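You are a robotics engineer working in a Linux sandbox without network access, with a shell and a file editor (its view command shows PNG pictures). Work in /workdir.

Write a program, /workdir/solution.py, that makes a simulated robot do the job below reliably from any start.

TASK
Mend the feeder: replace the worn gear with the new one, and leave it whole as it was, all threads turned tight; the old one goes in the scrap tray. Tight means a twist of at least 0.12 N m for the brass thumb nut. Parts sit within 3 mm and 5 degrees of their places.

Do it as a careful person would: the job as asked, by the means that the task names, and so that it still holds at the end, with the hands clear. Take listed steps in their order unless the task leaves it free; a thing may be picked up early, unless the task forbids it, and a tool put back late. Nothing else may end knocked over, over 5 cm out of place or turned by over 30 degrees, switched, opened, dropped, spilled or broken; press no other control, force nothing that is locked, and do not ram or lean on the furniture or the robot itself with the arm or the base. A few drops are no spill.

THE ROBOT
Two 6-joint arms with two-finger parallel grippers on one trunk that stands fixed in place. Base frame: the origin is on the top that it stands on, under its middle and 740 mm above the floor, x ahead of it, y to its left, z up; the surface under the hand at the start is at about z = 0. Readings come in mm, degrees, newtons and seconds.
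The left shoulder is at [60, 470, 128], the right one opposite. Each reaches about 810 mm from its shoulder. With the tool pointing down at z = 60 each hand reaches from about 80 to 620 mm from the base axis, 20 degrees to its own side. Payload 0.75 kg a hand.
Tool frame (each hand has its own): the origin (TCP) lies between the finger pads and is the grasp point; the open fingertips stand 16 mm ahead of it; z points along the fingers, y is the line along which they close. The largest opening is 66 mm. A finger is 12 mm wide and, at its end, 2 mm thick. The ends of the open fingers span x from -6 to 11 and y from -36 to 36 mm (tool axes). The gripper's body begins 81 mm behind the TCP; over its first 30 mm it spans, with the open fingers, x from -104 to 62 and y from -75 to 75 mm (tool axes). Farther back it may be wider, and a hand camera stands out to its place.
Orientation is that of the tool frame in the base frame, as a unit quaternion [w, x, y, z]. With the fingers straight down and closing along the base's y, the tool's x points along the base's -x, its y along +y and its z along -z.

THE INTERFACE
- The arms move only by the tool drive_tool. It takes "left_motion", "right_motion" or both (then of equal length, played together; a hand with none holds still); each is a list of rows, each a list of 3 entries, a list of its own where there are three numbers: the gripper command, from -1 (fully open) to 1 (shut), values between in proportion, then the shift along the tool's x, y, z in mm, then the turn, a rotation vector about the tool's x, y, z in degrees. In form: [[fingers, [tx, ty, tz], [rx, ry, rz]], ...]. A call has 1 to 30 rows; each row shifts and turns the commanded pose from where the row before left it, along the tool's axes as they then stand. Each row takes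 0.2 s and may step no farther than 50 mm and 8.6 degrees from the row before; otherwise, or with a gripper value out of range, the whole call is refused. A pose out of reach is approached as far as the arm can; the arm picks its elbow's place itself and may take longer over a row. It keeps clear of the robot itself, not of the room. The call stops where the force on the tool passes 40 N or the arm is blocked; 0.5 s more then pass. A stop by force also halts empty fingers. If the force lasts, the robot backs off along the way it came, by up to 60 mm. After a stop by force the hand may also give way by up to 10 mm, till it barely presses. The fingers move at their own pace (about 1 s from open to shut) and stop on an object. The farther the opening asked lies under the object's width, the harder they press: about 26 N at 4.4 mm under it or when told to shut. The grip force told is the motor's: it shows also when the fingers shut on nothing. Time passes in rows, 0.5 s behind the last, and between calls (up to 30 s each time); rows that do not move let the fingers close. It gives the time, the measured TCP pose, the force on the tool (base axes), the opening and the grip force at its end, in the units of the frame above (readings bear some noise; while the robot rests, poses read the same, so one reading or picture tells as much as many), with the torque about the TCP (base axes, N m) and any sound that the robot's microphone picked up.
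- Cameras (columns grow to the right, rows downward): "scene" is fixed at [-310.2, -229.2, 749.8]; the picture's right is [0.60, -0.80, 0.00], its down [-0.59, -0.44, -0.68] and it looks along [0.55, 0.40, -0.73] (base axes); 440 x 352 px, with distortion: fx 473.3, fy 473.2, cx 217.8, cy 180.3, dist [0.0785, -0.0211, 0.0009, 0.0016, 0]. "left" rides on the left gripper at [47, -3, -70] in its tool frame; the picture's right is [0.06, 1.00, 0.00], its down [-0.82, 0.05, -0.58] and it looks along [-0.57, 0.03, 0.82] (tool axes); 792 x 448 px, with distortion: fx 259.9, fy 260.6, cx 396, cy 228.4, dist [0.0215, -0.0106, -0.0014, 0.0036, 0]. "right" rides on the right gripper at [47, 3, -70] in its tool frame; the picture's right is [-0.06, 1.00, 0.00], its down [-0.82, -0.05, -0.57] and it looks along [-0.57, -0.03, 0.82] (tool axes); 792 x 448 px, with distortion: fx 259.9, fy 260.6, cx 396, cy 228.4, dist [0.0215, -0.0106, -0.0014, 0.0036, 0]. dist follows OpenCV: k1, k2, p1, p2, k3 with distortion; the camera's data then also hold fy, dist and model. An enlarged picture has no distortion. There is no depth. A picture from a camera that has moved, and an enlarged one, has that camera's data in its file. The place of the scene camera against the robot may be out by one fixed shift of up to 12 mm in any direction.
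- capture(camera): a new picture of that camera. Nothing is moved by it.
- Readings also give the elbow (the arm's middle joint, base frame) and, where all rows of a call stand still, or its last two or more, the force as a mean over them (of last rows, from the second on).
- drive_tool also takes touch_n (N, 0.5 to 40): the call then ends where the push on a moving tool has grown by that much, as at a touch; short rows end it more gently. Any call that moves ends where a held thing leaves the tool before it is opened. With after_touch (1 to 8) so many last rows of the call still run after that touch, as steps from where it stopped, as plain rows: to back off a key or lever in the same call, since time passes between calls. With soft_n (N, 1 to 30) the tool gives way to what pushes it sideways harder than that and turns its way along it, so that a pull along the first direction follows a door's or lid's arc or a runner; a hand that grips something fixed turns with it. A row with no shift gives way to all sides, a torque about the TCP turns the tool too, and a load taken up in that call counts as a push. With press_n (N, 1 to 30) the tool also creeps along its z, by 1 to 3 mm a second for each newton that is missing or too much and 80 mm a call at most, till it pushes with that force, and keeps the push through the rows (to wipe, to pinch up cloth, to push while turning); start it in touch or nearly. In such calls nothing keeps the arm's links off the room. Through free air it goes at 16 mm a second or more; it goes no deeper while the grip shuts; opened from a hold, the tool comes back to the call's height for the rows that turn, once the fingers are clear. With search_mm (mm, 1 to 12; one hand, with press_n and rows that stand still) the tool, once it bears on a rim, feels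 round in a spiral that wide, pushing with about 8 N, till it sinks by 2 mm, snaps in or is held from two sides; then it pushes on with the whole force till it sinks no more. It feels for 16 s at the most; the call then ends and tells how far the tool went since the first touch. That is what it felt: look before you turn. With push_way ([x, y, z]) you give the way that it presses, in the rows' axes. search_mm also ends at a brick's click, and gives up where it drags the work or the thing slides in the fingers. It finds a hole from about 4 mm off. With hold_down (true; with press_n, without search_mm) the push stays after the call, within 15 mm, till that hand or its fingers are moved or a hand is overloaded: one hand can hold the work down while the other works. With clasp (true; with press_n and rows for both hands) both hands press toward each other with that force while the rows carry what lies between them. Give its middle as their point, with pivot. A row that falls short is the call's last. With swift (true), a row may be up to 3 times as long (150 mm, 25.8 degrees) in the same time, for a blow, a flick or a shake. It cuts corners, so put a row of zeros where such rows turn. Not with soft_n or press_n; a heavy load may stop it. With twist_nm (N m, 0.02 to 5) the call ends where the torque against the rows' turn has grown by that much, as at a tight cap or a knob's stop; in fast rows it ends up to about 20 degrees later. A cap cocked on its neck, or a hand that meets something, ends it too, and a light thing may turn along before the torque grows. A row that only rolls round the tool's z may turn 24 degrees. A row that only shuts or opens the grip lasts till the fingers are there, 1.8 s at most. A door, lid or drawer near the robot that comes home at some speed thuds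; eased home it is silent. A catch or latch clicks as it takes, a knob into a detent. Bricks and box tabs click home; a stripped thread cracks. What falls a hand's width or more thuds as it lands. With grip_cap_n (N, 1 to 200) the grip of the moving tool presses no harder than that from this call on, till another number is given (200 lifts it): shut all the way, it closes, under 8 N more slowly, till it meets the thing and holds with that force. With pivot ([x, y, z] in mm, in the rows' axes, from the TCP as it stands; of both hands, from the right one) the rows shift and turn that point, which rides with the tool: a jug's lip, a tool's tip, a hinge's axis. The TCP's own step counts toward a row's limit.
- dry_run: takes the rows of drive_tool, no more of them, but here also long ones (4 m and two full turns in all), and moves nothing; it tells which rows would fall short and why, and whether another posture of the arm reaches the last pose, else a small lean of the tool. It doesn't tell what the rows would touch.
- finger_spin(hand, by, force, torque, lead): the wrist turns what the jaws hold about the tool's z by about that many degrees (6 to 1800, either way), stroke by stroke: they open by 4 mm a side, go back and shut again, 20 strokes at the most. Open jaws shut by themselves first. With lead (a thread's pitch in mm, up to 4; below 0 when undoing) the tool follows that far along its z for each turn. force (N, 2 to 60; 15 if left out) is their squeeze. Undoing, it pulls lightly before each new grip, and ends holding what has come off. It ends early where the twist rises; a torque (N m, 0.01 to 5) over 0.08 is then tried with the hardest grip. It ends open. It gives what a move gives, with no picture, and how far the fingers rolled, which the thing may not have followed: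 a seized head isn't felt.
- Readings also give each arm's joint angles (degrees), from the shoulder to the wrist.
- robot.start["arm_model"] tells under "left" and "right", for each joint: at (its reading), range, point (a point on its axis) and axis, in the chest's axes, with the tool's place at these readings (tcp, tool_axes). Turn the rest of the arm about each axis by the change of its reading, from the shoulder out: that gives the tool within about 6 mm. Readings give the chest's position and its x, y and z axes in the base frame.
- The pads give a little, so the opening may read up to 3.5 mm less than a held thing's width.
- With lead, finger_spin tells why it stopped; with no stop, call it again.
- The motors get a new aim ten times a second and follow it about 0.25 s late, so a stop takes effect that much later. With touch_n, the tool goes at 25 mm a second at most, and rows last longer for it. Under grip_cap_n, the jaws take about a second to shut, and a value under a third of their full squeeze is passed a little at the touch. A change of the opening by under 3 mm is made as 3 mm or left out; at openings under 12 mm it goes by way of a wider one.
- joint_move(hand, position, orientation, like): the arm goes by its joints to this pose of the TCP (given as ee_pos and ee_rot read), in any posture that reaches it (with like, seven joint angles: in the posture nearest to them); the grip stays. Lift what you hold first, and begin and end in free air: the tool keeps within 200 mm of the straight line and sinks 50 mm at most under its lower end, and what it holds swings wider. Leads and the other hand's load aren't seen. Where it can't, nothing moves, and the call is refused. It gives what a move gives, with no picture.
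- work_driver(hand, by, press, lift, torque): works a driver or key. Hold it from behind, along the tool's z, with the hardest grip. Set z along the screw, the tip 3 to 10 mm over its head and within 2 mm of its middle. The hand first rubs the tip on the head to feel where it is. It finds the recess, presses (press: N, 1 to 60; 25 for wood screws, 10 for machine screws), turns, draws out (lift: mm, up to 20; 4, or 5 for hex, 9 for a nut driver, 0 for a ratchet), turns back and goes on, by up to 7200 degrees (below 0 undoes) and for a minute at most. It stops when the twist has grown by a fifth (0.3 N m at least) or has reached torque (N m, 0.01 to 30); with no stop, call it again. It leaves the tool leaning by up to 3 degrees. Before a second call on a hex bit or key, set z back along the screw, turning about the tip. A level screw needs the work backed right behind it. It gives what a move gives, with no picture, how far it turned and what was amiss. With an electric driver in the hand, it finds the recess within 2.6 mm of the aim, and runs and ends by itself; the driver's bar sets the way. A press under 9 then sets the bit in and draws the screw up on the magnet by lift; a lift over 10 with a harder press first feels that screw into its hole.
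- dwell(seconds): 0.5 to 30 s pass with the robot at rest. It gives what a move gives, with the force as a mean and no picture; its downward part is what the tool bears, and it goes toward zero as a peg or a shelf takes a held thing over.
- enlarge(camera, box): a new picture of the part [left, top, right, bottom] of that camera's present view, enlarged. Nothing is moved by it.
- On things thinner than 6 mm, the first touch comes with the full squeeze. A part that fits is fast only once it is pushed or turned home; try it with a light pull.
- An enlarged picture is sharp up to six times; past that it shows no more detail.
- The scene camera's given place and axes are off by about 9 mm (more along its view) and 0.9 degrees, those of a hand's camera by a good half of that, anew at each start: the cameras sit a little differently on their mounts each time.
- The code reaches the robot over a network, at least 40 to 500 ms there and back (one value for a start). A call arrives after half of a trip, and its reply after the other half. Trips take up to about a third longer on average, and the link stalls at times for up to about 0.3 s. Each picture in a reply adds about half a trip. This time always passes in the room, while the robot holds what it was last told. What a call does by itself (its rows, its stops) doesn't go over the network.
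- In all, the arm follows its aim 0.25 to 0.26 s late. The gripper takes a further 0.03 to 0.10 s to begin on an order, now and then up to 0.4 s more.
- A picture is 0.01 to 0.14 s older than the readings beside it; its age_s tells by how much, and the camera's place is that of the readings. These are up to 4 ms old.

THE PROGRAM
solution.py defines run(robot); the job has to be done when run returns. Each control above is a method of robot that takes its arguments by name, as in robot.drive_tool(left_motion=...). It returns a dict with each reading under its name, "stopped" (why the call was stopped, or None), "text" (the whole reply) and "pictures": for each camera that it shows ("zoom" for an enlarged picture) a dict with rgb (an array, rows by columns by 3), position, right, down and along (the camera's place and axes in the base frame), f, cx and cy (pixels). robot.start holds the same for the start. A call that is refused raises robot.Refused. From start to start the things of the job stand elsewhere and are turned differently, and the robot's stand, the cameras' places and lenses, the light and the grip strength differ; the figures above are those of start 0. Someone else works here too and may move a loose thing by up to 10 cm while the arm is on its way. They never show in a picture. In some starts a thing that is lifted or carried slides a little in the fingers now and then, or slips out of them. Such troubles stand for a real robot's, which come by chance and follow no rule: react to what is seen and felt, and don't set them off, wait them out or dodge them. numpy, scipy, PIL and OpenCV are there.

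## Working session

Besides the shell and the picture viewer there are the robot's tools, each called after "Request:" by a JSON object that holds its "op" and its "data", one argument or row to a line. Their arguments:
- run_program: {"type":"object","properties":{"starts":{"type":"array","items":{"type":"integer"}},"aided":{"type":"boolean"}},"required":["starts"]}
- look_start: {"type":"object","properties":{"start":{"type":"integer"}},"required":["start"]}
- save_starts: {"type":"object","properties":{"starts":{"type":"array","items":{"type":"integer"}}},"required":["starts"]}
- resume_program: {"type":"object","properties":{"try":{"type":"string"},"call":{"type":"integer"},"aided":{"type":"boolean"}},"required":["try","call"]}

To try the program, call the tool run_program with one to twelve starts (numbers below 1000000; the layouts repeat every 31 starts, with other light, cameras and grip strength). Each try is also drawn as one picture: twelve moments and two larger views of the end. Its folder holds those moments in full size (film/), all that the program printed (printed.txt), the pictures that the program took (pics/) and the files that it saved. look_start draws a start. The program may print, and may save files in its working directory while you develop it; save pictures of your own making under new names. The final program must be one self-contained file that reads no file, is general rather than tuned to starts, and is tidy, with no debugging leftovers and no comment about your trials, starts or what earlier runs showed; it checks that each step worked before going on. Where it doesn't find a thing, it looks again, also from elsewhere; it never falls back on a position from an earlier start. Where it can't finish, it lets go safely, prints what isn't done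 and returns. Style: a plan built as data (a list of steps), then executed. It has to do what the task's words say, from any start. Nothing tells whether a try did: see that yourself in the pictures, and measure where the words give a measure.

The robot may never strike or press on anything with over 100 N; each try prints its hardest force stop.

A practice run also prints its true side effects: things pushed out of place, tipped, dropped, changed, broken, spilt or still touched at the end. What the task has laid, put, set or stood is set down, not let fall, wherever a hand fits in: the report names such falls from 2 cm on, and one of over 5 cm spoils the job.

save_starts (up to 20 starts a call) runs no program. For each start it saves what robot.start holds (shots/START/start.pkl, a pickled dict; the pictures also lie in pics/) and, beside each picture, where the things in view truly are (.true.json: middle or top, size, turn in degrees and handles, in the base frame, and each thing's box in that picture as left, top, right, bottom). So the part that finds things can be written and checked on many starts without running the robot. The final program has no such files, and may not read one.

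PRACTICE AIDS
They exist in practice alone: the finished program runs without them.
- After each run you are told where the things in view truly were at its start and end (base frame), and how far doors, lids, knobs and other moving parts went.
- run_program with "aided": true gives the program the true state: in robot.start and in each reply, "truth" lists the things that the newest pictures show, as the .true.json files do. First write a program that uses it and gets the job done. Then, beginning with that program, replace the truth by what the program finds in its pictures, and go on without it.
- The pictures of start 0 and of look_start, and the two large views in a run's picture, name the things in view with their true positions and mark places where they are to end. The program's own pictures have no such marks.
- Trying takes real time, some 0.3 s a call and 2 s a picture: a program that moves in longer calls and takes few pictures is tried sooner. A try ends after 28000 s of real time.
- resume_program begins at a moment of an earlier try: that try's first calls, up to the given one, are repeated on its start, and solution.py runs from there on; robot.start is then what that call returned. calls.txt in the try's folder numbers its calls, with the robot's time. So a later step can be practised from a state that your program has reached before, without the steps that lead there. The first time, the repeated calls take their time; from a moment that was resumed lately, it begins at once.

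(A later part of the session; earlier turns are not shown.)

Request:
{"op": "run_program", "data": {
  "starts": [7],
  "aided": true
}}

```text
start 7: the program ran to its end; ended at 42 s after 33 calls; force stops 0; side effects: none; picture: runs/027_start7/film.png
truly, at the start (base frame, mm): filament feeder middle [144.0, -11.0, 46.0], turned 106.0 degrees; new gear middle [132.0, -181.0, 16.0], turned 99.0 degrees; idler lever middle [149.0, 5.0, 68.0], turned 106.0 degrees; feeder cover middle [144.0, -11.0, 89.0], turned 106.0 degrees; brass thumb nut middle [154.0, -45.0, 93.0], turned 106.0 degrees; worn gear middle [144.0, -11.0, 65.0], turned 106.0 degrees; scrap tray top [43.0, 197.0, 4.0], turned 65.0 degrees; scrap tray middle [43.0, 197.0, 11.0], turned 65.0 degrees; spares board middle [95.0, -223.0, 8.0], turned 110.0 degrees
truly, at the end (base frame, mm): filament feeder middle [144.0, -11.0, 46.0], turned 106.0 degrees; new gear middle [132.0, -181.0, 16.0], turned 99.0 degrees; idler lever middle [149.0, 5.0, 68.0], turned 106.0 degrees; feeder cover middle [144.0, -11.0, 89.0], turned 106.0 degrees; brass thumb nut middle [154.0, -45.0, 93.0], turned 106.0 degrees; worn gear middle [144.0, -11.0, 65.0], turned 106.0 degrees; scrap tray top [43.0, 197.0, 4.0], turned 65.0 degrees; scrap tray middle [43.0, 197.0, 11.0], turned 65.0 degrees; spares board middle [95.0, -223.0, 8.0], turned 110.0 degrees
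clock: 1.4
left_ee_pos: [292.3, 198.6, 268.8]
left_ee_rot: [-0.005, 0.002, 1.0, 0.005]
left_force: [0.0, -1.2, 0.6]
left_mean force: [0.36, -0.83, 0.61]
left_wrist_torque: [0.12, -0.04, 0.02]
left_grip_width: 65.9
left_grip_force: 0.1
left_joint angles: [49.4, 0.7, 0.0, 81.4, 0.1, 98.8, 49.2]
left_elbow: [101.0, 422.0, 427.1]
right_ee_pos: [348.4, -59.8, 200.6]
right_ee_rot: [-0.009, -0.002, 1.0, -0.012]
right_force: [12.7, 16.6, 6.0]
right_mean force: [11.99, 16.97, 5.57]
right_wrist_torque: [-0.26, 0.1, 0.01]
right_grip_width: 65.9
right_grip_force: 0.0
right_joint angles: [54.9, 32.7, 0.0, 47.3, 0.0, 101.8, 54.6]
right_elbow: [181.9, -296.8, 347.9]
right joints allow a turn about the tool's z of: [120.0, -230.0]
chest position: [-0.0, -0.0, 128.0]
chest axes: [[1.0, 0.0, 0.0], [0.0, 1.0, 0.0], [0.0, 0.0, 1.0]]
['stopped', 'text', 'clock', 'left_ee_pos', 'left_ee_rot', 'left_force', 'left_mean force', 'left_wrist_torque', 'left_grip_width', 'left_grip_force', 'left_joint angles', 'left_elbow', 'right_ee_pos', 'right_ee_rot', 'right_force', 'right_mean force', 'right_wrist_torque', 'right_grip_width', 'right_grip_force', 'right_joint angles', 'right_elbow', "right joints allow a turn about the tool's z of", 'chest position', 'chest axes', 'truth', 'pictures']
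1 right_force [0.92 1.34 0.56] [10.4  14.83  4.68]
1 right_mean force [1.   1.26 0.5 ] [10.28 14.86  4.77]
1 right_wrist_torque [0.03 0.02 0.02] [-0.2   0.11 -0.01]
2 right_force [1.   1.35 0.83] [ 7.16 10.05  2.82]
2 right_mean force [0.97 1.31 0.5 ] [ 7.16 10.32  2.85]
2 right_wrist_torque [0.04 0.03 0.01] [-0.11  0.07 -0.01]
4 right_force [0.72 0.99 0.6 ] [4.35 6.85 1.38]
4 right_mean force [0.66 0.93 0.19] [4.53 6.53 1.4 ]
4 right_wrist_torque [0.02 0.03 0.02] [-0.07  0.01 -0.  ]
[0.61 0.89 0.37]
```

```bash
cd /workdir && ls && wc -l src/*.py dev/*.py && cat dev/build.py && cat dev/xh.py && cat dev/x5.py
```

```text
dev
pics
runs
shots
solution.py
src
start0
tmp
    78 src/a_geom.py
   120 src/b_shape.py
    55 src/b_things.py
   185 src/c_view.py
   261 src/d_arm.py
   175 src/e_see.py
   297 src/f_bench.py
   468 src/g_job.py
    17 dev/an1.py
    22 dev/an10.py
     8 dev/an11.py
     4 dev/an12.py
     6 dev/an13.py
    30 dev/an14.py
     7 dev/an15.py
    16 dev/an16.py
    11 dev/an17.py
    25 dev/an18.py
    10 dev/an19.py
    10 dev/an2.py
    11 dev/an20.py
    13 dev/an21.py
    12 dev/an22.py
     9 dev/an23.py
    12 dev/an24.py
    15 dev/an3.py
    43 dev/an4.py
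    32 dev/an5.py
    20 dev/an6.py
    15 dev/an7.py
     9 dev/an8.py
    31 dev/an9.py
    46 dev/ba.py
     5 dev/build.py
    38 dev/lib.py
    13 dev/mont.py
    14 dev/sheet.py
    14 dev/show.py
    45 dev/x1.py
    64 dev/x2.py
    15 dev/x3.py
    20 dev/x4.py
    15 dev/x5.py
    22 dev/x6.py
    16 dev/x7.py
    22 dev/x8.py
     8 dev/x9.py
    61 dev/xh.py
    70 dev/xl.py
  2515 total
import glob,sys
parts=sorted(glob.glob('/workdir/src/*.py'))
s=''.join(open(f).read() for f in parts)
for extra in sys.argv[1:]:s+='\n\n'+open(extra).read()
open('/workdir/solution.py','w').write(s)
import pickle,time,traceback,os,glob
np.set_printoptions(precision=2,suppress=True,linewidth=200)
LOG=[];TRACE=[];STATE={};CLOCK=[0]
OUT=open('debug.txt','w')
def DEBUG(*a):
    print('%.0f'%CLOCK[0],*[('%.2f'%x if isinstance(x,(float,np.floating)) else x) for x in a],file=OUT,flush=True)
def KEEP(shot,thing,seen):
    a=shot.arm
    LOG.append(dict(tag=thing.name if thing else 'overview',t=CLOCK[0],h=a.side,rgb=cv2.imencode('.jpg',shot.view.rgb,[1,96])[1],f=shot.view.f,c=shot.view.centre,cam=a.camera,pose=a.pose,w=a.opening,T=seen,
        things={t.name:inv(a.eye)@t.pose for t in JOB.placed()},held=a.held.name if a.held else None))
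    return '#%d'%(len(LOG)-1)
def TRUTH(arm):
    if not AIDED:return ''
    r=arm.robot.capture(camera=arm.side)
    return [(t['name'][-8:],t['centre'],t['yaw'],t['tilt']) for t in r.get('truth',[]) if 'centre' in t and t['centre'][2]>40 and 'leaf' not in t['name']]
class Spy:
    def __init__(s,r):s.r=r;s.start=r.start;s.n=0;s.last=None;s.Refused=r.Refused
    def __getattr__(s,k):
        def f(**kw):
            r=getattr(s.r,k)(**kw);s.n+=1
            if 'clock' in r:
                CLOCK[0]=r['clock'];s.last=r
                for h in('left','right'):
                    if h+'_motion' in kw:
                        a=JOB.arms[h=='right'];m=kw[h+'_motion']
                        TRACE.append('%d t%.1f %s n%d g%.2f %s p%s q%s F%s T%s w%.1f/%.0f %s'%(s.n,r['clock'],h[0],len(m),m[0][0],np.sum([x[1]+x[2] for x in m],0).round(1).tolist(),r[h+'_ee_pos'],np.array(r[h+'_joint angles'])[JOINTS].tolist(),r[h+'_force'],r[h+'_wrist_torque'],r[h+'_grip_width'],r[h+'_grip_force'],r['stopped'] or ''))
                extra=[l for l in r['text'].split('\n') if not l.startswith(('left_','right_','chest','clock','left joints','right joints')) and l.strip()]
                if extra and k!='capture':DEBUG('    TEXT',' | '.join(extra)[:300])
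            return r
        return f
def snapshot(job):
    who=lambda o:None if o is None else o.side if isinstance(o,Arm) else o.name
    return dict(arms=[{k:(who(v) if k=='held' else v) for k,v in vars(a).items() if k not in('robot','lens')} for a in job.arms],
        things={n:(who(t.on),t.local) for n,t in job.things.items()},bare=job.chart.bare.copy())
def restore(job,st):
    who=lambda n:None if n is None else job.things.get(n) or job.arms[n=='right']
    for a,d in zip(job.arms,st['arms']):vars(a).update(d);a.held=who(a.held)
    for n,(on,l) in st['things'].items():job.things[n].on=who(on);job.things[n].local=l
    job.chart.bare=st['bare']
def begin(robot):
    global JOB,AIDED
    AIDED='truth' in robot.start;spy=Spy(robot);first=0;CLOCK[0]=robot.start['clock']
    if robot.start['clock']>1:
        best=None
        for f in glob.glob('/workdir/runs/*/state.pkl'):
            S=pickle.load(open(f,'rb'))
            for i,st in S['steps'].items():
                d=abs(st['clock']-robot.start['clock'])+np.abs(np.array(st['q'])-np.r_[robot.start['left_joint angles'],robot.start['right_joint angles']]).max()
                if best is None or d<best[0]:best=(d,S,i,f)
        d,S,first,f=best;print('resume',f,first,d);spy.start=S['start'];JOB=Job(spy);restore(JOB,S['steps'][first]['job'])
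        for a in JOB.arms:a.read(robot.start)
    else:JOB=Job(spy)
    STATE.update(start={k:v for k,v in spy.start.items() if k!='truth'},steps={})
    return spy,JOB,first
def mark(spy,job,i):
    r=spy.dwell(seconds=0.5)
    STATE['steps'][i]=dict(clock=r['clock'],q=np.r_[r['left_joint angles'],r['right_joint angles']],job=pickle.loads(pickle.dumps(snapshot(job))))
    DEBUG('== step',i,PLAN[i][0].__name__,PLAN[i][1:],'call',spy.n)
def finish():
    open('trace.txt','w').write('\n'.join(TRACE))
    pickle.dump(LOG,open('log.pkl','wb'));pickle.dump(STATE,open('state.pkl','wb'))
_print=print
def print(*a,**k):
    if 'file' not in k:DEBUG('!!',*a);_print('%.0f'%CLOCK[0],*a)
    else:_print(*a,**k)
def run(robot):
  spy,job,first=begin(robot)
  try:
    for i,step in list(enumerate(PLAN))[first:]:
        mark(spy,job,i)
        if job.carry_out(*step):
            job.give_up();print('Not done from',i,step[0].__name__,step[1:]);return
    print('mended')
  except Exception:
    print(traceback.format_exc()[-700:])
  finally:finish()
```

```bash
cd /workdir && cat src/g_job.py
```

```text
# ---------------------------------------------------------------- the steps of the job

THREAD = 5.5                        # turns, and mm, from a nut's seat to the end of its thread
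NUT_OPENING = 29.5
TIGHT = 0.12 + 0.08                 # N m as read: the twist asked for and the wrist's own friction
FIRM = 0.28                         # N m as read: where the tightening stops
ASIDES = [(0, 0)] * 3 + [(0.8, 0), (-0.8, 0), (0, 0), (0, 0.7), (0, -0.7), (1.5, 0), (-1.5, 0)]


class Job(Bench):

    def calibrate(self):
        """Learn where each camera sits on its hand and how much the joints stick."""
        for arm in self.arms:
            self.unfold(arm)
        for arm in self.arms:
            for yaw in (0, -60, 60, 120):
                self.travel(arm, shift(150, 170 * arm.sign, OVERVIEW) @ turn(z=yaw * arm.sign) @ DOWN)
                if calibrate_camera(arm):
                    break
            else:
                raise Trouble(f"the {arm.side} camera does not show the fingers")
            arm.measure_friction()

    def survey(self):
        """Find the feeder, the tray, the new gear and the bare parts of the table."""
        self.find(self.feeder)
        for arm in self.arms:
            if self.watch(arm, self.feeder.centre[:3, 3], 130):
                self.look_at_feeder(arm, 25)
        self.find(self.tray, fresh=False)
        self.find(self.things["new gear"], fresh=False)

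    # ---- taking up and setting down

    def approach(self, arm, target, goal):
        """Come down to 20 mm over goal(), measuring the target's place on the way."""
        self.travel(arm, arm.above(goal(), 60))
        self.look_at(arm, target, 25)
        arm.move(arm.above(goal(), 24), speed=12)
        arm.settle(arm.above(goal(), 20), across=1.5, along=4, tries=3)
        self.look_at(arm, target, 0 if target is self.feeder else 6)

    def grips(self, thing, pose):
        """The ways to hold a thing that stands at this pose, in its own frame."""
        free = thing.shape is NUT or (not thing.period and pose[2, 3] < 30)
        pads = shift(x=0 if thing.shape is NUT else -2.7)
        return [thing.grip @ turn(z=spin) @ pads for spin in range(0, 360, 30 if free else 180)]

    def reach(self, arm, thing, pose):
        return min(self.cost(arm, pose @ grip) for grip in self.grips(thing, pose))

    def take(self, arm, thing):
        """Grip a thing where it stands and lift it clear."""
        def awkward(grip):
            later = self.cost(arm, self.feeder.pose @ thing.seat @ grip) if thing.period == 360 else 0
            failed = sum(abs(wrap(heading(thing.pose @ grip) - yaw, 180)) < 40 for yaw in thing.failed_grips)
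            return self.cost(arm, thing.pose @ grip) + min(later, 300) + 40 * failed

        seated = thing.on is self.feeder
        grip = min(self.grips(thing, thing.pose), key=awkward)
        goal = lambda: (thing.pose if seated else level(thing.pose, thing.pose[2, 3])) @ grip
        arm.grip(thing.pinch + (12 if seated else 16))
        self.approach(arm, thing.on or thing, goal)
        thing.failed_grips.append(heading(goal()))
        arm.settle(shift(z=17) @ goal(), across=1.2, along=4, tries=4)
        arm.move(goal(), speed=4)
        miss = arm.settle(goal(), across=1.0, along=1.5)
        DEBUG("  take", thing.name, miss, arm.push)
        if norm(miss[:2]) > 2.5 or abs(miss[2]) > 4:
            raise Trouble(f"the fingers do not get round the {thing.name}")
        arm.grip(0)
        if abs(arm.opening - thing.pinch) > 2.5:
            raise Lost(thing, "is not between the fingers")
        self.note_held(arm, thing, goal(), grip)
        arm.rise(thing.peg + 8 if seated else 12, speed=3)
        self.lift_off(arm)

    def note_held(self, arm, thing, goal, grip):
        """Reckon how a thing sits in fingers that were meant to shut at the goal."""
        if not thing.period:
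            grip = thing.grip @ shift(*(grip[:3, :3].T @ (grip - thing.grip)[:3, 3]))
        x, _, z = (inv(arm.pose) @ goal)[:3, 3]
        thing.on, thing.local, arm.held = arm, shift(x, 0, z) @ inv(grip), thing
        thing.farther, thing.failed_grips = 0.0, []

    def lift_off(self, arm):
        arm.move(arm.above(arm.pose, 20), speed=8)
        if not self.look_in_hand(arm):
            raise Trouble(f"the {arm.held.name} does not sit well in the fingers")

    def let_go(self, arm, on, opening):
        """Open the fingers, draw them off and see that the thing stays."""
        thing = arm.held
        arm.ease()
        thing.put(on, thing.pose)
        arm.grip(opening)
        arm.rise(22, speed=5)
        if on:
            self.look_at_feeder(arm)
        self.look_at(arm, thing, 5)

    def set_down(self, arm, pose):
        """Stand the held thing on what is at this pose."""
        thing = arm.held
        self.look_in_hand(arm)
        goal = pose @ inv(thing.local)
        arm.move(shift(z=14) @ goal, speed=10)
        arm.settle(shift(z=8) @ goal, across=3, along=4, tries=2)
        if not arm.lower(arm.pose[2, 3] - goal[2, 3] + 15):
            raise Trouble(f"nothing bears the {thing.name}")
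        DEBUG("  down", thing.name, thing.pose[:3, 3])
        self.let_go(arm, None, thing.pinch + 16)

    def park(self, arm, arms):
        """Stand the held thing on a bare part of the table, after a fresh look at it."""
        thing, pose = arm.held, None
        for _ in range(4):
            pose = self.free_place(thing, arms)
            self.travel(arm, arm.above(pose @ inv(thing.local), 70))
            shot = Shot.of(arm, apply(pose, thing.shape.corners), 30)
            self.redraw_chart([shot])
            DEBUG("  room", self.room_for(thing, pose[None])[0], KEEP(shot, None, None))
            if self.room_for(thing, pose[None])[0] > 0:
                return self.set_down(arm, pose)
        raise Trouble(f"there is no free place for the {thing.name}")

    def hold(self, thing, fitness):
        """Get a thing into the hand that is fittest to go on with it, by way of the table if it has to."""
        for _ in range(3):
            able = [arm for arm in self.arms if np.isfinite(fitness(arm))]
            if not able:
                raise Trouble(f"no arm reaches the place for the {thing.name}")
            if thing.on is self.feeder and thing.shape is NUT:
                self.unscrew(thing)
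            elif thing.on not in self.arms:
                costs = {arm: self.reach(arm, thing, thing.pose) + min(fitness(arm), 1000) for arm in self.arms}
                arm = min(costs, key=lambda arm: costs[arm] + 0.2 * norm(thing.pose[:2, 3] - arm.shoulder[:2]))
                if not np.isfinite(costs[arm]):
                    raise Trouble(f"no arm reaches the {thing.name}")
                self.take(arm, thing)
            if thing.on in able:
                return thing.on
            self.park(thing.on, [thing.on, able[0]])
        raise Trouble(f"the {thing.name} cannot be handed over")

    def seat_fitness(self, thing):
        return lambda arm: self.reach(arm, thing, self.feeder.pose @ thing.seat)

    def set_aside(self, thing):
        if thing.on is not None:
            arm = self.hold(thing, self.seat_fitness(thing))
            self.park(arm, [arm])

    def in_tray(self, thing):
        return thing.on is None and np.abs((inv(self.tray.pose) @ thing.centre)[:3, 3] / [48, 38, 22]).max() < 1

    def scrap(self, thing):
        floor = lambda: level(self.tray.pose, 4)
        if not self.in_tray(thing):
            arm = self.hold(thing, lambda arm: self.reach(arm, thing, floor()))
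            spin = min(range(0, 360, 30), key=lambda spin: self.cost(arm, floor() @ turn(z=spin) @ inv(thing.local)))
            self.travel(arm, arm.above(floor() @ turn(z=spin) @ inv(thing.local), 130))
            self.look_at(arm, self.tray, 25)
            arm.move(shift(z=45) @ floor() @ turn(z=spin) @ inv(thing.local), speed=20)
            self.set_down(arm, floor() @ turn(z=spin))
            self.look_at(arm, self.tray, 5)
        if not self.in_tray(thing):
            raise Trouble(f"the {thing.name} is not in the tray")

    # ---- putting parts on their pegs

    def offset(self, thing, spin=0):
        """How far a part is from its seat."""
        return twist(inv(self.feeder.pose @ thing.seat @ turn(z=spin)) @ thing.pose)

    def over_seat(self, thing, spin, height):
        """The pose of the hand that holds a part so high over its seat."""
        return self.feeder.pose @ thing.seat @ turn(z=spin) @ shift(z=height) @ inv(thing.local)

    def touch_peg(self, arm, spin, aside):
        """Aim the held part's bore at its peg and lower it lightly. Gives its height over the seat."""
        thing = arm.held
        self.look_in_hand(arm)
        bore = thing.local[:3, 3]
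        goal = lambda: self.over_seat(thing, spin, thing.peg + 3) @ shift(*aside)
        arm.move(shift(z=1.5) @ goal(), speed=4)
        for _ in range(3):
            arm.settle(goal(), bore, across=0.45, along=1.5, tilt=0.8, tries=6)
            self.look_at_feeder(arm)
            miss = arm.gap(goal() @ shift(*bore), arm.pose @ shift(*bore))
            DEBUG("  aim", aside, miss)
            if norm(miss[:2]) < 0.6 and miss[2] > -2.5:
                break
        if not arm.lower(self.offset(thing)[2] - thing.peg + 4, force=4, step=1.5):
            arm.lower(max(12, thing.peg + 2), force=6)
        self.look_at_feeder(arm)
        self.look_in_hand(arm)
        DEBUG("  landed", self.offset(thing, spin), arm.push, TRUTH(arm))
        return self.offset(thing)[2]

    def rests_on_peg(self, arm):
        """The peg's height tells the held part's distance from the camera better than its size does."""
        thing = arm.held
        seen = inv(arm.eye) @ thing.pose
        slope = (arm.eye @ recede(seen, thing, 1) - thing.pose)[2, 3]
        farther = np.clip(thing.farther + (thing.peg - self.offset(thing)[2]) / slope, -4, 4)
        thing.put(arm, arm.eye @ recede(seen, thing, farther - thing.farther))
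        thing.farther = farther
        DEBUG("  felt", farther, self.offset(thing))

    def fit(self, thing):
        """Slide a part down its peg and leave it on its seat."""
        if thing.on is not self.feeder or not self.sits_home(thing):
            arm = self.hold(thing, self.seat_fitness(thing))
            spin = min(range(0, 360, thing.period or 180),
                       key=lambda spin: self.cost(arm, self.over_seat(thing, spin, 0)))
            self.approach(arm, self.feeder, lambda: self.over_seat(thing, spin, thing.peg))
            for aside in ASIDES:
                height = self.touch_peg(arm, spin, aside)
                if height < 3 and norm(self.offset(thing)[:2]) < 3:
                    break
                if height > thing.peg - 3.5:
                    self.rests_on_peg(arm)
                arm.rise(thing.peg + 5 - height, speed=3)
            else:
                raise Trouble(f"the {thing.name} does not go onto its peg")
            self.let_go(arm, self.feeder, thing.pinch + 12)
            if not self.sits_home(thing):
                raise Trouble(f"the {thing.name} does not sit in its place")
        thing.local = thing.seat

    def sits_home(self, thing):
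        off = inv(thing.seat) @ thing.local
        DEBUG("  seated", twist(off))
        askew = abs(wrap(heading(off), thing.period)) if thing.period else 0
        return norm(off[:3, 3]) < (2.2 if thing.period else 3) and lean(off) < 4 and askew < 4

    # ---- the nuts

    def sector(self, arm, nut):
        """The widest turn of the hand round a stud, as the headings at its anticlockwise and clockwise ends."""
        stud = (self.feeder.pose @ nut.seat)[:3, 3]
        natural = np.degrees(np.arctan2(*(stud - arm.shoulder)[1::-1]))
        best = run = []
        for yaw in natural + np.arange(-150, 151, 10):
            tool = shift(*stud) @ turn(z=yaw) @ nut.grip
            x, y, _ = apply(tool, HAND).T
            run = run + [yaw] if np.hypot(x, y).min() > min(40, norm(stud[:2]) - 82) else []
            best = max(best, run, key=len)
        return best[-1], best[0]

    def set_height(self, nut, height):
        nut.on, nut.local = self.feeder, nut.seat @ shift(z=np.clip(height, 0, THREAD))

    def gauge(self, arm, nut):
        """See where the feeder stands and how high a nut is on its stud."""
        reckoned = nut.local
        self.look_at(arm, nut, 5, self.look_at_feeder(arm))
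        off, nut.local = self.offset(nut), reckoned
        DEBUG("  nut at", off, "reckoned", self.offset(nut)[2], TRUTH(arm))
        if norm(off[:2]) > 3:
            raise Lost(nut, "is not on its stud")
        if abs(off[2] - self.offset(nut)[2]) > 1.2:
            self.set_height(nut, off[2])
        return off[2]

    def wrench_pose(self, nut, yaw):
        """The hand on a nut, with the fingertips high enough to pass the cover's knob."""
        return shift(*nut.pose[:3, 3]) @ shift(z=max(0, 2.5 - self.offset(nut)[2])) @ turn(z=yaw) @ nut.grip

    def reach_nut(self, arm, nut, yaw):
        """Bring the open fingers round a nut on its stud."""
        arm.grip(NUT_OPENING)
        self.approach(arm, self.feeder, lambda: self.wrench_pose(nut, yaw))
        arm.settle(shift(z=15) @ self.wrench_pose(nut, yaw), across=1.2, along=4, tries=4)
        arm.move(self.wrench_pose(nut, yaw), speed=4)

    def grip_nut(self, arm, nut, yaw):
        self.gauge(arm, nut)
        if apart(arm.pose, self.wrench_pose(nut, yaw)) > 6:
            raise Trouble(f"the fingers have left the {nut.name}")
        miss = arm.settle(self.wrench_pose(nut, yaw), across=0.7, along=1.5, tilt=0.9, tries=7)
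        arm.grip(0)
        DEBUG("  grip", miss, arm.opening)
        if abs(arm.opening - nut.pinch) > 2.5:
            raise Trouble(f"the fingers missed the {nut.name}")

    def turn_back(self, arm, yaw):
        """Let go of a nut and roll the wrist back to this heading for the next stroke."""
        arm.grip(NUT_OPENING)
        for _ in range(4):
            if (inv(self.feeder.pose) @ arm.pose)[2, 3] - FINGERTIP < 94:
                arm.rise(2)
        arm.roll(arm.sign * (arm.joints[5] + arm.bias[5] - arm.posture(frame(arm.pose[:3, 3], (turn(z=yaw) @ DOWN)[:3, :3]))[5]))

    def caught(self, arm):
        """Pull lightly at the held nut to learn whether the thread holds it."""
        nut, height = arm.held, arm.pose[2, 3]
        for _ in range(9):
            arm.nod(-1.5)
            DEBUG("    pull", arm.pose[2, 3] - height, arm.push)
            if arm.pose[2, 3] > height + 3.5 or arm.push < -9:
                break
        self.look_at_feeder(arm)
        self.look_in_hand(arm)
        DEBUG("  pulled", self.offset(nut), arm.push, TRUTH(arm))
        if self.offset(nut)[2] > nut.peg + 0.7:
            return False
        arm.nod(2)
        return True

    def unscrew(self, nut):
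        """Turn a nut off its stud and lift it clear."""
        if nut.on is not self.feeder:
            return
        arm = self.nearest_arm(nut.pose)
        last, first = self.sector(arm, nut)
        self.reach_nut(arm, nut, first)
        for _ in range(int((THREAD + 3) * 360 / (last - first))):
            self.grip_nut(arm, nut, first)
            arm.roll(first - last)
            height = self.offset(nut)[2] + (last - first) / 360
            self.set_height(nut, height)
            if height > THREAD + 0.15:
                self.note_held(arm, nut, self.wrench_pose(nut, last), nut.grip)
                if not self.caught(arm):
                    arm.rise(8, speed=4)
                    return self.lift_off(arm)
                self.set_height(nut, THREAD)
            self.turn_back(arm, first)
        raise Trouble(f"the {nut.name} does not come off")

    def start_nut(self, nut):
        """Set a nut on its stud and turn it until the thread holds it."""
        arm = self.hold(nut, self.seat_fitness(nut))
        first, last = self.sector(arm, nut)
        spin = first - heading(self.feeder.pose)
        self.approach(arm, self.feeder, lambda: self.over_seat(nut, spin, nut.peg))
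        for aside in ASIDES:
            self.touch_peg(arm, spin, aside)
            if norm(self.offset(nut)[:2]) > 1.3:
                self.rests_on_peg(arm)
                arm.rise(5, speed=3)
                continue
            arm.roll(first - last, 12)
            if self.caught(arm):
                self.set_height(nut, THREAD - (first - last) / 360)
                return self.turn_back(arm, first)
            arm.rise(3, speed=3)
            arm.roll(last - first)
        raise Trouble(f"the {nut.name} does not catch its thread")

    def wrench(self, arm):
        """Turn on in small steps. Gives the greatest twist that was read."""
        greatest = 0.0
        for _ in range(14):
            arm.roll(2)
            DEBUG("    tight", arm.joints[5], arm.torque)
            greatest = max(greatest, -arm.torque)
            if greatest > FIRM:
                break
        return greatest

    def screw_down(self, nut):
        """Run a nut down its stud and turn it tight."""
        if nut.on is not self.feeder:
            self.start_nut(nut)
        arm = min(self.arms, key=lambda arm: apart(arm.pose, nut.pose))
        if apart(arm.pose, nut.pose) > 5 or arm.pose[2, 3] > nut.pose[2, 3] + 30:
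            arm = self.nearest_arm(nut.pose)
            self.reach_nut(arm, nut, self.sector(arm, nut)[0])
        first, last = self.sector(arm, nut)
        sweep = first - last - 30
        for _ in range(int((THREAD + 3) * 360 / sweep)):
            self.grip_nut(arm, nut, first)
            height, before = self.offset(nut)[2], arm.joints[5]
            stopped = arm.roll(sweep, 24 if height > sweep / 360 + 0.6 else 8, twist_nm=0.08)
            tight = stopped and self.wrench(arm) > TIGHT
            self.set_height(nut, height - abs(arm.joints[5] - before) / 360)
            DEBUG("  stroke", abs(arm.joints[5] - before), arm.torque, arm.push, self.offset(nut)[2])
            if tight:
                arm.grip(NUT_OPENING)
                arm.rise(16, speed=5)
                if self.gauge(arm, nut) > 1.5:
                    raise Trouble(f"the {nut.name} sticks before it is down")
                return self.set_height(nut, 0)
            self.turn_back(arm, first)
        self.unscrew(nut)
        raise Trouble(f"the {nut.name} does not get tight")

    # ---- carrying out the plan

    def withdraw(self):
        for arm in self.arms:
            self.go_home(arm)

    def back_off(self, arm):
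        """Get a hand out of whatever it is in. It keeps what it holds, but for a nut on its stud."""
        thing = arm.held
        if thing and thing.shape is NUT and self.found and norm(self.offset(thing)[:2]) < 2 and \
                self.offset(thing)[2] < thing.peg:
            self.set_height(thing, THREAD)
            arm.held = None
        if arm.held is None:
            arm.grip(min(WIDEST, arm.opening + 8) if arm.asked == 0 else arm.asked)
        if arm.pose[2, 3] < TRAVEL - 10:
            arm.move(arm.above(arm.pose, 25), speed=4)

    def carry_out(self, action, *names):
        """Do one step, looking for what gets lost and trying again. Gives the last trouble if it fails."""
        trouble, lost = None, []
        for _ in range(5):
            try:
                for arm in self.arms if trouble else ():
                    self.back_off(arm)
                while lost:
                    self.find(lost[-1])
                    lost.pop()
                return action(self, *(self.things[name] for name in names))
            except Trouble as error:
                print(f"Trouble: {error}.")
                trouble = error
                if isinstance(error, Lost) and error.thing not in lost:
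                    lost.append(error.thing)
        return trouble

    def give_up(self):
        """Set down what the hands hold and draw them clear, as far as that can be done."""
        for arm in self.arms:
            for action in (self.back_off, lambda arm: arm.held and self.park(arm, [arm]), self.go_home):
                try:
                    action(arm)
                except Trouble as error:
                    print(f"Trouble: {error}.")


PLAN = [
    (Job.calibrate,),
    (Job.survey,),
    (Job.unscrew, "first nut"),
    (Job.set_aside, "first nut"),
    (Job.unscrew, "second nut"),
    (Job.set_aside, "second nut"),
    (Job.set_aside, "cover"),
    (Job.set_aside, "lever"),
    (Job.scrap, "worn gear"),
    (Job.fit, "new gear"),
    (Job.fit, "lever"),
    (Job.fit, "cover"),
    (Job.start_nut, "first nut"),
    (Job.screw_down, "first nut"),
    (Job.start_nut, "second nut"),
    (Job.screw_down, "second nut"),
    (Job.withdraw,),
]


def run(robot):
    job = Job(robot)
    for index, step in enumerate(PLAN):
        if job.carry_out(*step):
            job.give_up()
            print("Not done:", "; ".join(" ".join([action.__name__, *names]) for action, *names in PLAN[index:]))
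            return
    print("The feeder is mended.")
```

```bash
cd /workdir && cat src/a_geom.py src/b_shape.py src/b_things.py
```

```text
from functools import lru_cache

import cv2
import numpy as np
from scipy.spatial.transform import Rotation
DEBUG = print


# ---------------------------------------------------------------- geometry (mm, degrees)

def frame(pos=(0, 0, 0), rot=None):
    T = np.eye(4)
    T[:3, 3] = pos
    if rot is not None:
        T[:3, :3] = rot
    return T


def shift(x=0.0, y=0.0, z=0.0):
    return frame((x, y, z))


def turn(x=0.0, y=0.0, z=0.0):
    return frame(rot=Rotation.from_rotvec([x, y, z], degrees=True).as_matrix())


def inv(T):
    return frame(-T[:3, :3].T @ T[:3, 3], T[:3, :3].T)


def apply(T, points):
    return np.asarray(points, float) @ T[:3, :3].T + T[:3, 3]


def rotvec(T):
    return Rotation.from_matrix(T[:3, :3]).as_rotvec(degrees=True)


def twist(T):
    """A small pose as six numbers: shift, then turn."""
    return np.r_[T[:3, 3], rotvec(T)]


def untwist(v):
    return shift(*v[:3]) @ turn(*v[3:])


def heading(T):
    return np.degrees(np.arctan2(T[1, 0], T[0, 0]))


def level(T, z):
    return shift(T[0, 3], T[1, 3], z) @ turn(z=heading(T))


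def lean(T):
    """Angle between a pose's z axis and the z axis of the frame that it is given in."""
    return np.degrees(np.arccos(np.clip(T[2, 2], -1, 1)))


def wrap(angle, period=360.0):
    return (angle + period / 2) % period - period / 2


def unit(v):
    return v / (np.linalg.norm(v, axis=-1, keepdims=True) + 1e-12)


def norm(v):
    return float(np.linalg.norm(v))


def apart(a, b):
    """Distance between two poses as seen from above."""
    return norm(a[:2, 3] - b[:2, 3])


DOWN = turn(y=180)


# ---------------------------------------------------------------- shapes of the things

# Each material with the colours in which it may show; "rest" is whatever lies behind.
COLOURS = {
    "rest": [(130, 137, 143), (215, 175, 125)],
    "black": [(50, 50, 55)],
    "finger": [(28, 26, 25)],
    "teal": [(35, 115, 110)],
    "orange": [(200, 95, 50)],
    "red": [(175, 45, 42)],
    "wood": [(215, 175, 125)],
    "grey": [(85, 85, 88), (175, 175, 180)],
    "worn": [(60, 55, 52), (140, 132, 125)],
    "steel": [(70, 70, 70), (200, 200, 200)],
    "white": [(215, 212, 205)],
    "brass": [(150, 110, 30), (255, 250, 215)],
    "hole": [(35, 24, 10)],
}
MATERIALS = list(COLOURS)


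def circle(radius, x=0.0, y=0.0, n=32):
    a = (np.arange(n) + 0.5) * 2 * np.pi / n
    return np.c_[x + radius * np.cos(a), y + radius * np.sin(a)]


def oblong(x0, x1, y0, y1, corner=0.0, n=3):
    """Outline of a rectangle whose corners are rounded in n straight pieces."""
    if corner <= 0:
        return np.array([[x1, y1], [x0, y1], [x0, y0], [x1, y0]], float)
    centres = oblong(x0 + corner, x1 - corner, y0 + corner, y1 - corner)
    return np.array([c + corner * np.array([np.cos(a), np.sin(a)]) for k, c in enumerate(centres)
                     for a in (k + np.arange(n + 1) / n) * np.pi / 2])


class Solid:
    """A convex solid between two anticlockwise outlines, grown by a rounding radius."""

    def __init__(self, material, low, high, rounding=0.0, weight=1.0, crease=False, foot=True):
        self.material = MATERIALS.index(material)
        self.low, self.high, self.rounding = low, high, rounding
        self.weight, self.crease, self.foot = weight, crease, foot
        following = np.roll(low, -1, 0), np.roll(high, -1, 0)
        self.sides = unit(np.cross(following[0] - high, following[1] - low))
        self.up = unit(np.cross(high, following[1]).sum(0))
        self.normals = np.vstack([self.sides, self.up, -self.up])
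        self.offsets = (self.normals @ np.vstack([low, high]).T).max(1) + 0.8 * rounding

    def edges(self):
        """Each edge as its two ends, its two faces' normals, and whether it shows as a crease."""
        for i, side in enumerate(self.sides):
            k = (i + 1) % len(self.sides)
            yield self.high[i], self.high[k], side, self.up, self.crease
            yield self.low[i], self.high[i], side, self.sides[i - 1], False
            if self.foot:
                yield self.low[i], self.low[k], side, -self.up, self.crease


def prism(material, outline, z0, z1, pose=np.eye(4), **options):
    low, high = (apply(pose, np.c_[outline, np.full(len(outline), z)]) for z in (z0, z1))
    return Solid(material, low, high, **options)


def block(material, x0, x1, y0, y1, z0, z1, r=0.0, **options):
    return prism(material, oblong(x0 + r, x1 - r, y0 + r, y1 - r), z0 + r, z1 - r, rounding=r, **options)


def cone(material, r0, r1, z0, z1, x=0.0, y=0.0, n=16, **options):
    low, high = (np.c_[circle(r, x, y, n), np.full(n, z)] for r, z in ((r0, z0), (r1, z1)))
    return Solid(material, low, high, **options)


class Shape:
    """A rigid thing: solids, the rims of its bores as (x, y, z, radius, up or down), and points along all edges."""

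    def __init__(self, solids, bores=(), spacing=1.0):
        self.solids = solids
        rows = []
        for index, solid in enumerate(solids):
            for a, b, n0, n1, crease in solid.edges() if solid.weight else ():
                count = max(1, round(norm(b - a) / spacing))
                rows += [np.r_[a + (b - a) * (k + 0.5) / count, unit(b - a), n0, n1,
                               solid.rounding, solid.weight, solid.material, index, crease]
                         for k in range(count)]
        for x, y, z, radius, way in bores:
            rows += [np.r_[x + radius * c, y + radius * s, z, -s, c, 0, -c, -s, 0, 0, 0, way,
                           0, 1, solids[0].material, -1, 2] for c, s in circle(1, n=24)]
        rows = np.array(rows)
        for index, solid in enumerate(solids):
            buried = (rows[:, :3] @ solid.normals.T < solid.offsets + 0.01).all(1)
            rows = rows[~(buried & (rows[:, 14] == solid.material) & (rows[:, 15] != index) & (rows[:, 16] != 2))]
        self.points, self.tangents, self.n0, self.n1 = np.split(rows[:, :12], 4, axis=1)
        self.rounding, self.weight = rows[:, 12], rows[:, 13]
        self.material, self.index, self.kind = rows[:, 14:].astype(int).T
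        self.corners = np.vstack([np.vstack([s.low, s.high]) for s in solids])
        self.size = np.ptp(self.corners, axis=0).max()
        self.middle = (self.corners.min(0) + self.corners.max(0)) / 2
        self.bound = np.linalg.norm(self.corners - self.middle, axis=1).max() + 2

    def hit(self, eye, rays):
        """Depth and material at which rays from the eye first meet the shape (inf and 0 for a miss)."""
        depth, material = np.full(len(rays), np.inf), np.zeros(len(rays), int)
        if np.linalg.norm(np.cross(unit(rays), self.middle - eye), axis=1).min(initial=np.inf) > self.bound:
            return depth, material
        for solid in self.solids:
            slope = rays @ solid.normals.T
            slope[np.abs(slope) < 1e-9] = 1e-9
            t = (solid.offsets - solid.normals @ eye) / slope
            enter, leave = np.where(slope < 0, t, 0).max(1), np.where(slope > 0, t, np.inf).min(1)
            nearer = (enter < leave) & (enter < depth)
            depth[nearer], material[nearer] = enter[nearer], solid.material
        return depth, material


def joined(shapes):
    """One shape from (shape, pose) pairs."""
    return Shape([Solid(MATERIALS[s.material], apply(T, s.low), apply(T, s.high), s.rounding, s.weight, s.crease, s.foot)
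                  for shape, T in shapes for s in shape.solids], spacing=2)


# The feeder's frame: origin on the table under the shaft, x along the cover towards the lever.
# A part's frame: origin at the foot of its bore (the cover: between its bores), axes as when fitted.

def feeder_shape():
    solids = [block("black", -55.3, 55.3, -45.25, 45.25, 0, 10.4, 1.5, foot=False),
              prism("teal", oblong(-43, 43, -29, 29, 6), 52, 58),
              block("teal", -29, 29, -15, 15, 14, 52, weight=0),
              block("teal", -47, 47, -15, 15, 10, 14, weight=0),
              block("teal", 28, 34, -25, -17, 58, 66.5, weight=0)]
    for x, y, top in ((0, 0, 72.1), (20, 19, 77.3)):
        solids += [prism("teal", circle(2.5, x, y, 8), 58, top - 1, weight=0),
                   prism("steel", circle(1.8, x, y, 16), top - 0.2, top)]
    for side in (1, -1):
        outward = shift(8, 0, 63.4) @ turn(x=-90 * side)
        solids += [block("teal", 3.2, 12.4, *sorted([12.5 * side, 29 * side]), 58, 67.8, 0.7),
                   prism("brass", circle(4, n=6), 29, 33, outward, weight=0),
                   prism("white", circle(1.8, n=16), 33, 43.1, outward),
                   prism("teal", circle(6, 35 * side), 58, 80.2, crease=True),
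                   prism("steel", circle(3, 35 * side, n=16), 80, 90.5),
                   cone("steel", 3, 2.05, 90.5, 92.4, 35 * side, crease=True)]
    return Shape(solids)


@lru_cache
def finger_shape(opening):
    """The ends of both fingers in the tool's frame."""
    root = np.array([[17.25, 22.1, -30], [-12.35, 22.1, -30], [-18.45, 4.5, -30], [17.25, 4.5, -30]])
    tip = np.array([[8.05, 1.8, 16.1], [-1.85, 1.8, 16.1], [-1.85, 0, 16.1], [8.05, 0, 16.1]])
    root, tip = root + [0, opening / 2, 0], tip + [0, opening / 2, 0]
    return Shape([Solid("finger", root, tip, foot=False),
                  Solid("finger", (root * [1, -1, 1])[::-1], (tip * [1, -1, 1])[::-1], foot=False)], spacing=0.6)


def nut_shape(wheel):
    return Shape(wheel + [prism("brass", circle(7.4), 0, 5, crease=True)],
                 [(0, 0, 14, 3.3, 1), (0, 0, 0, 3.3, -1)], spacing=0.5)


def gear_shape(material):
    return Shape([cone(material, 8.0, 7.65, 0, 14, n=32, crease=True)],
                 [(0, 0, 14, 2.7, 1), (0, 0, 0, 2.7, -1)], spacing=0.5)


FEEDER = feeder_shape()
TRAY = Shape([prism("red", oblong(-55, 55, -45, 45, 8), 0, 22)], spacing=2)
NUT = nut_shape([prism("brass", circle(12.1), 5, 14, crease=True)])
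FLUTED_NUT = nut_shape([prism("brass", circle(12.45, n=6), 5, 14, turn(z=15 * k), crease=True) for k in range(4)])
COVER = Shape([prism("grey", oblong(-43, 43, -15, 15, 6.2, 2), 0, 6), block("grey", -13, 13, -7, 7, 4, 18, 1.5)],
              [(x, 0, z, 3.56, way) for x in (35, -35) for z, way in ((6, 1), (0, -1))])
LEVER = Shape([prism("orange", oblong(-6, 6, -63, 7, 4), 0, 20), prism("orange", oblong(-16, 0, -26, -12, 3), 15, 20),
               prism("steel", circle(2.35, -3.6, -19, 16), 20, 20.3),
               prism("steel", circle(5.5, -3.6, -19, 16), 3, 8, weight=0)],
              [(0, 0, 20, 2.9, 1), (0, 0, 0, 2.9, -1)])
```

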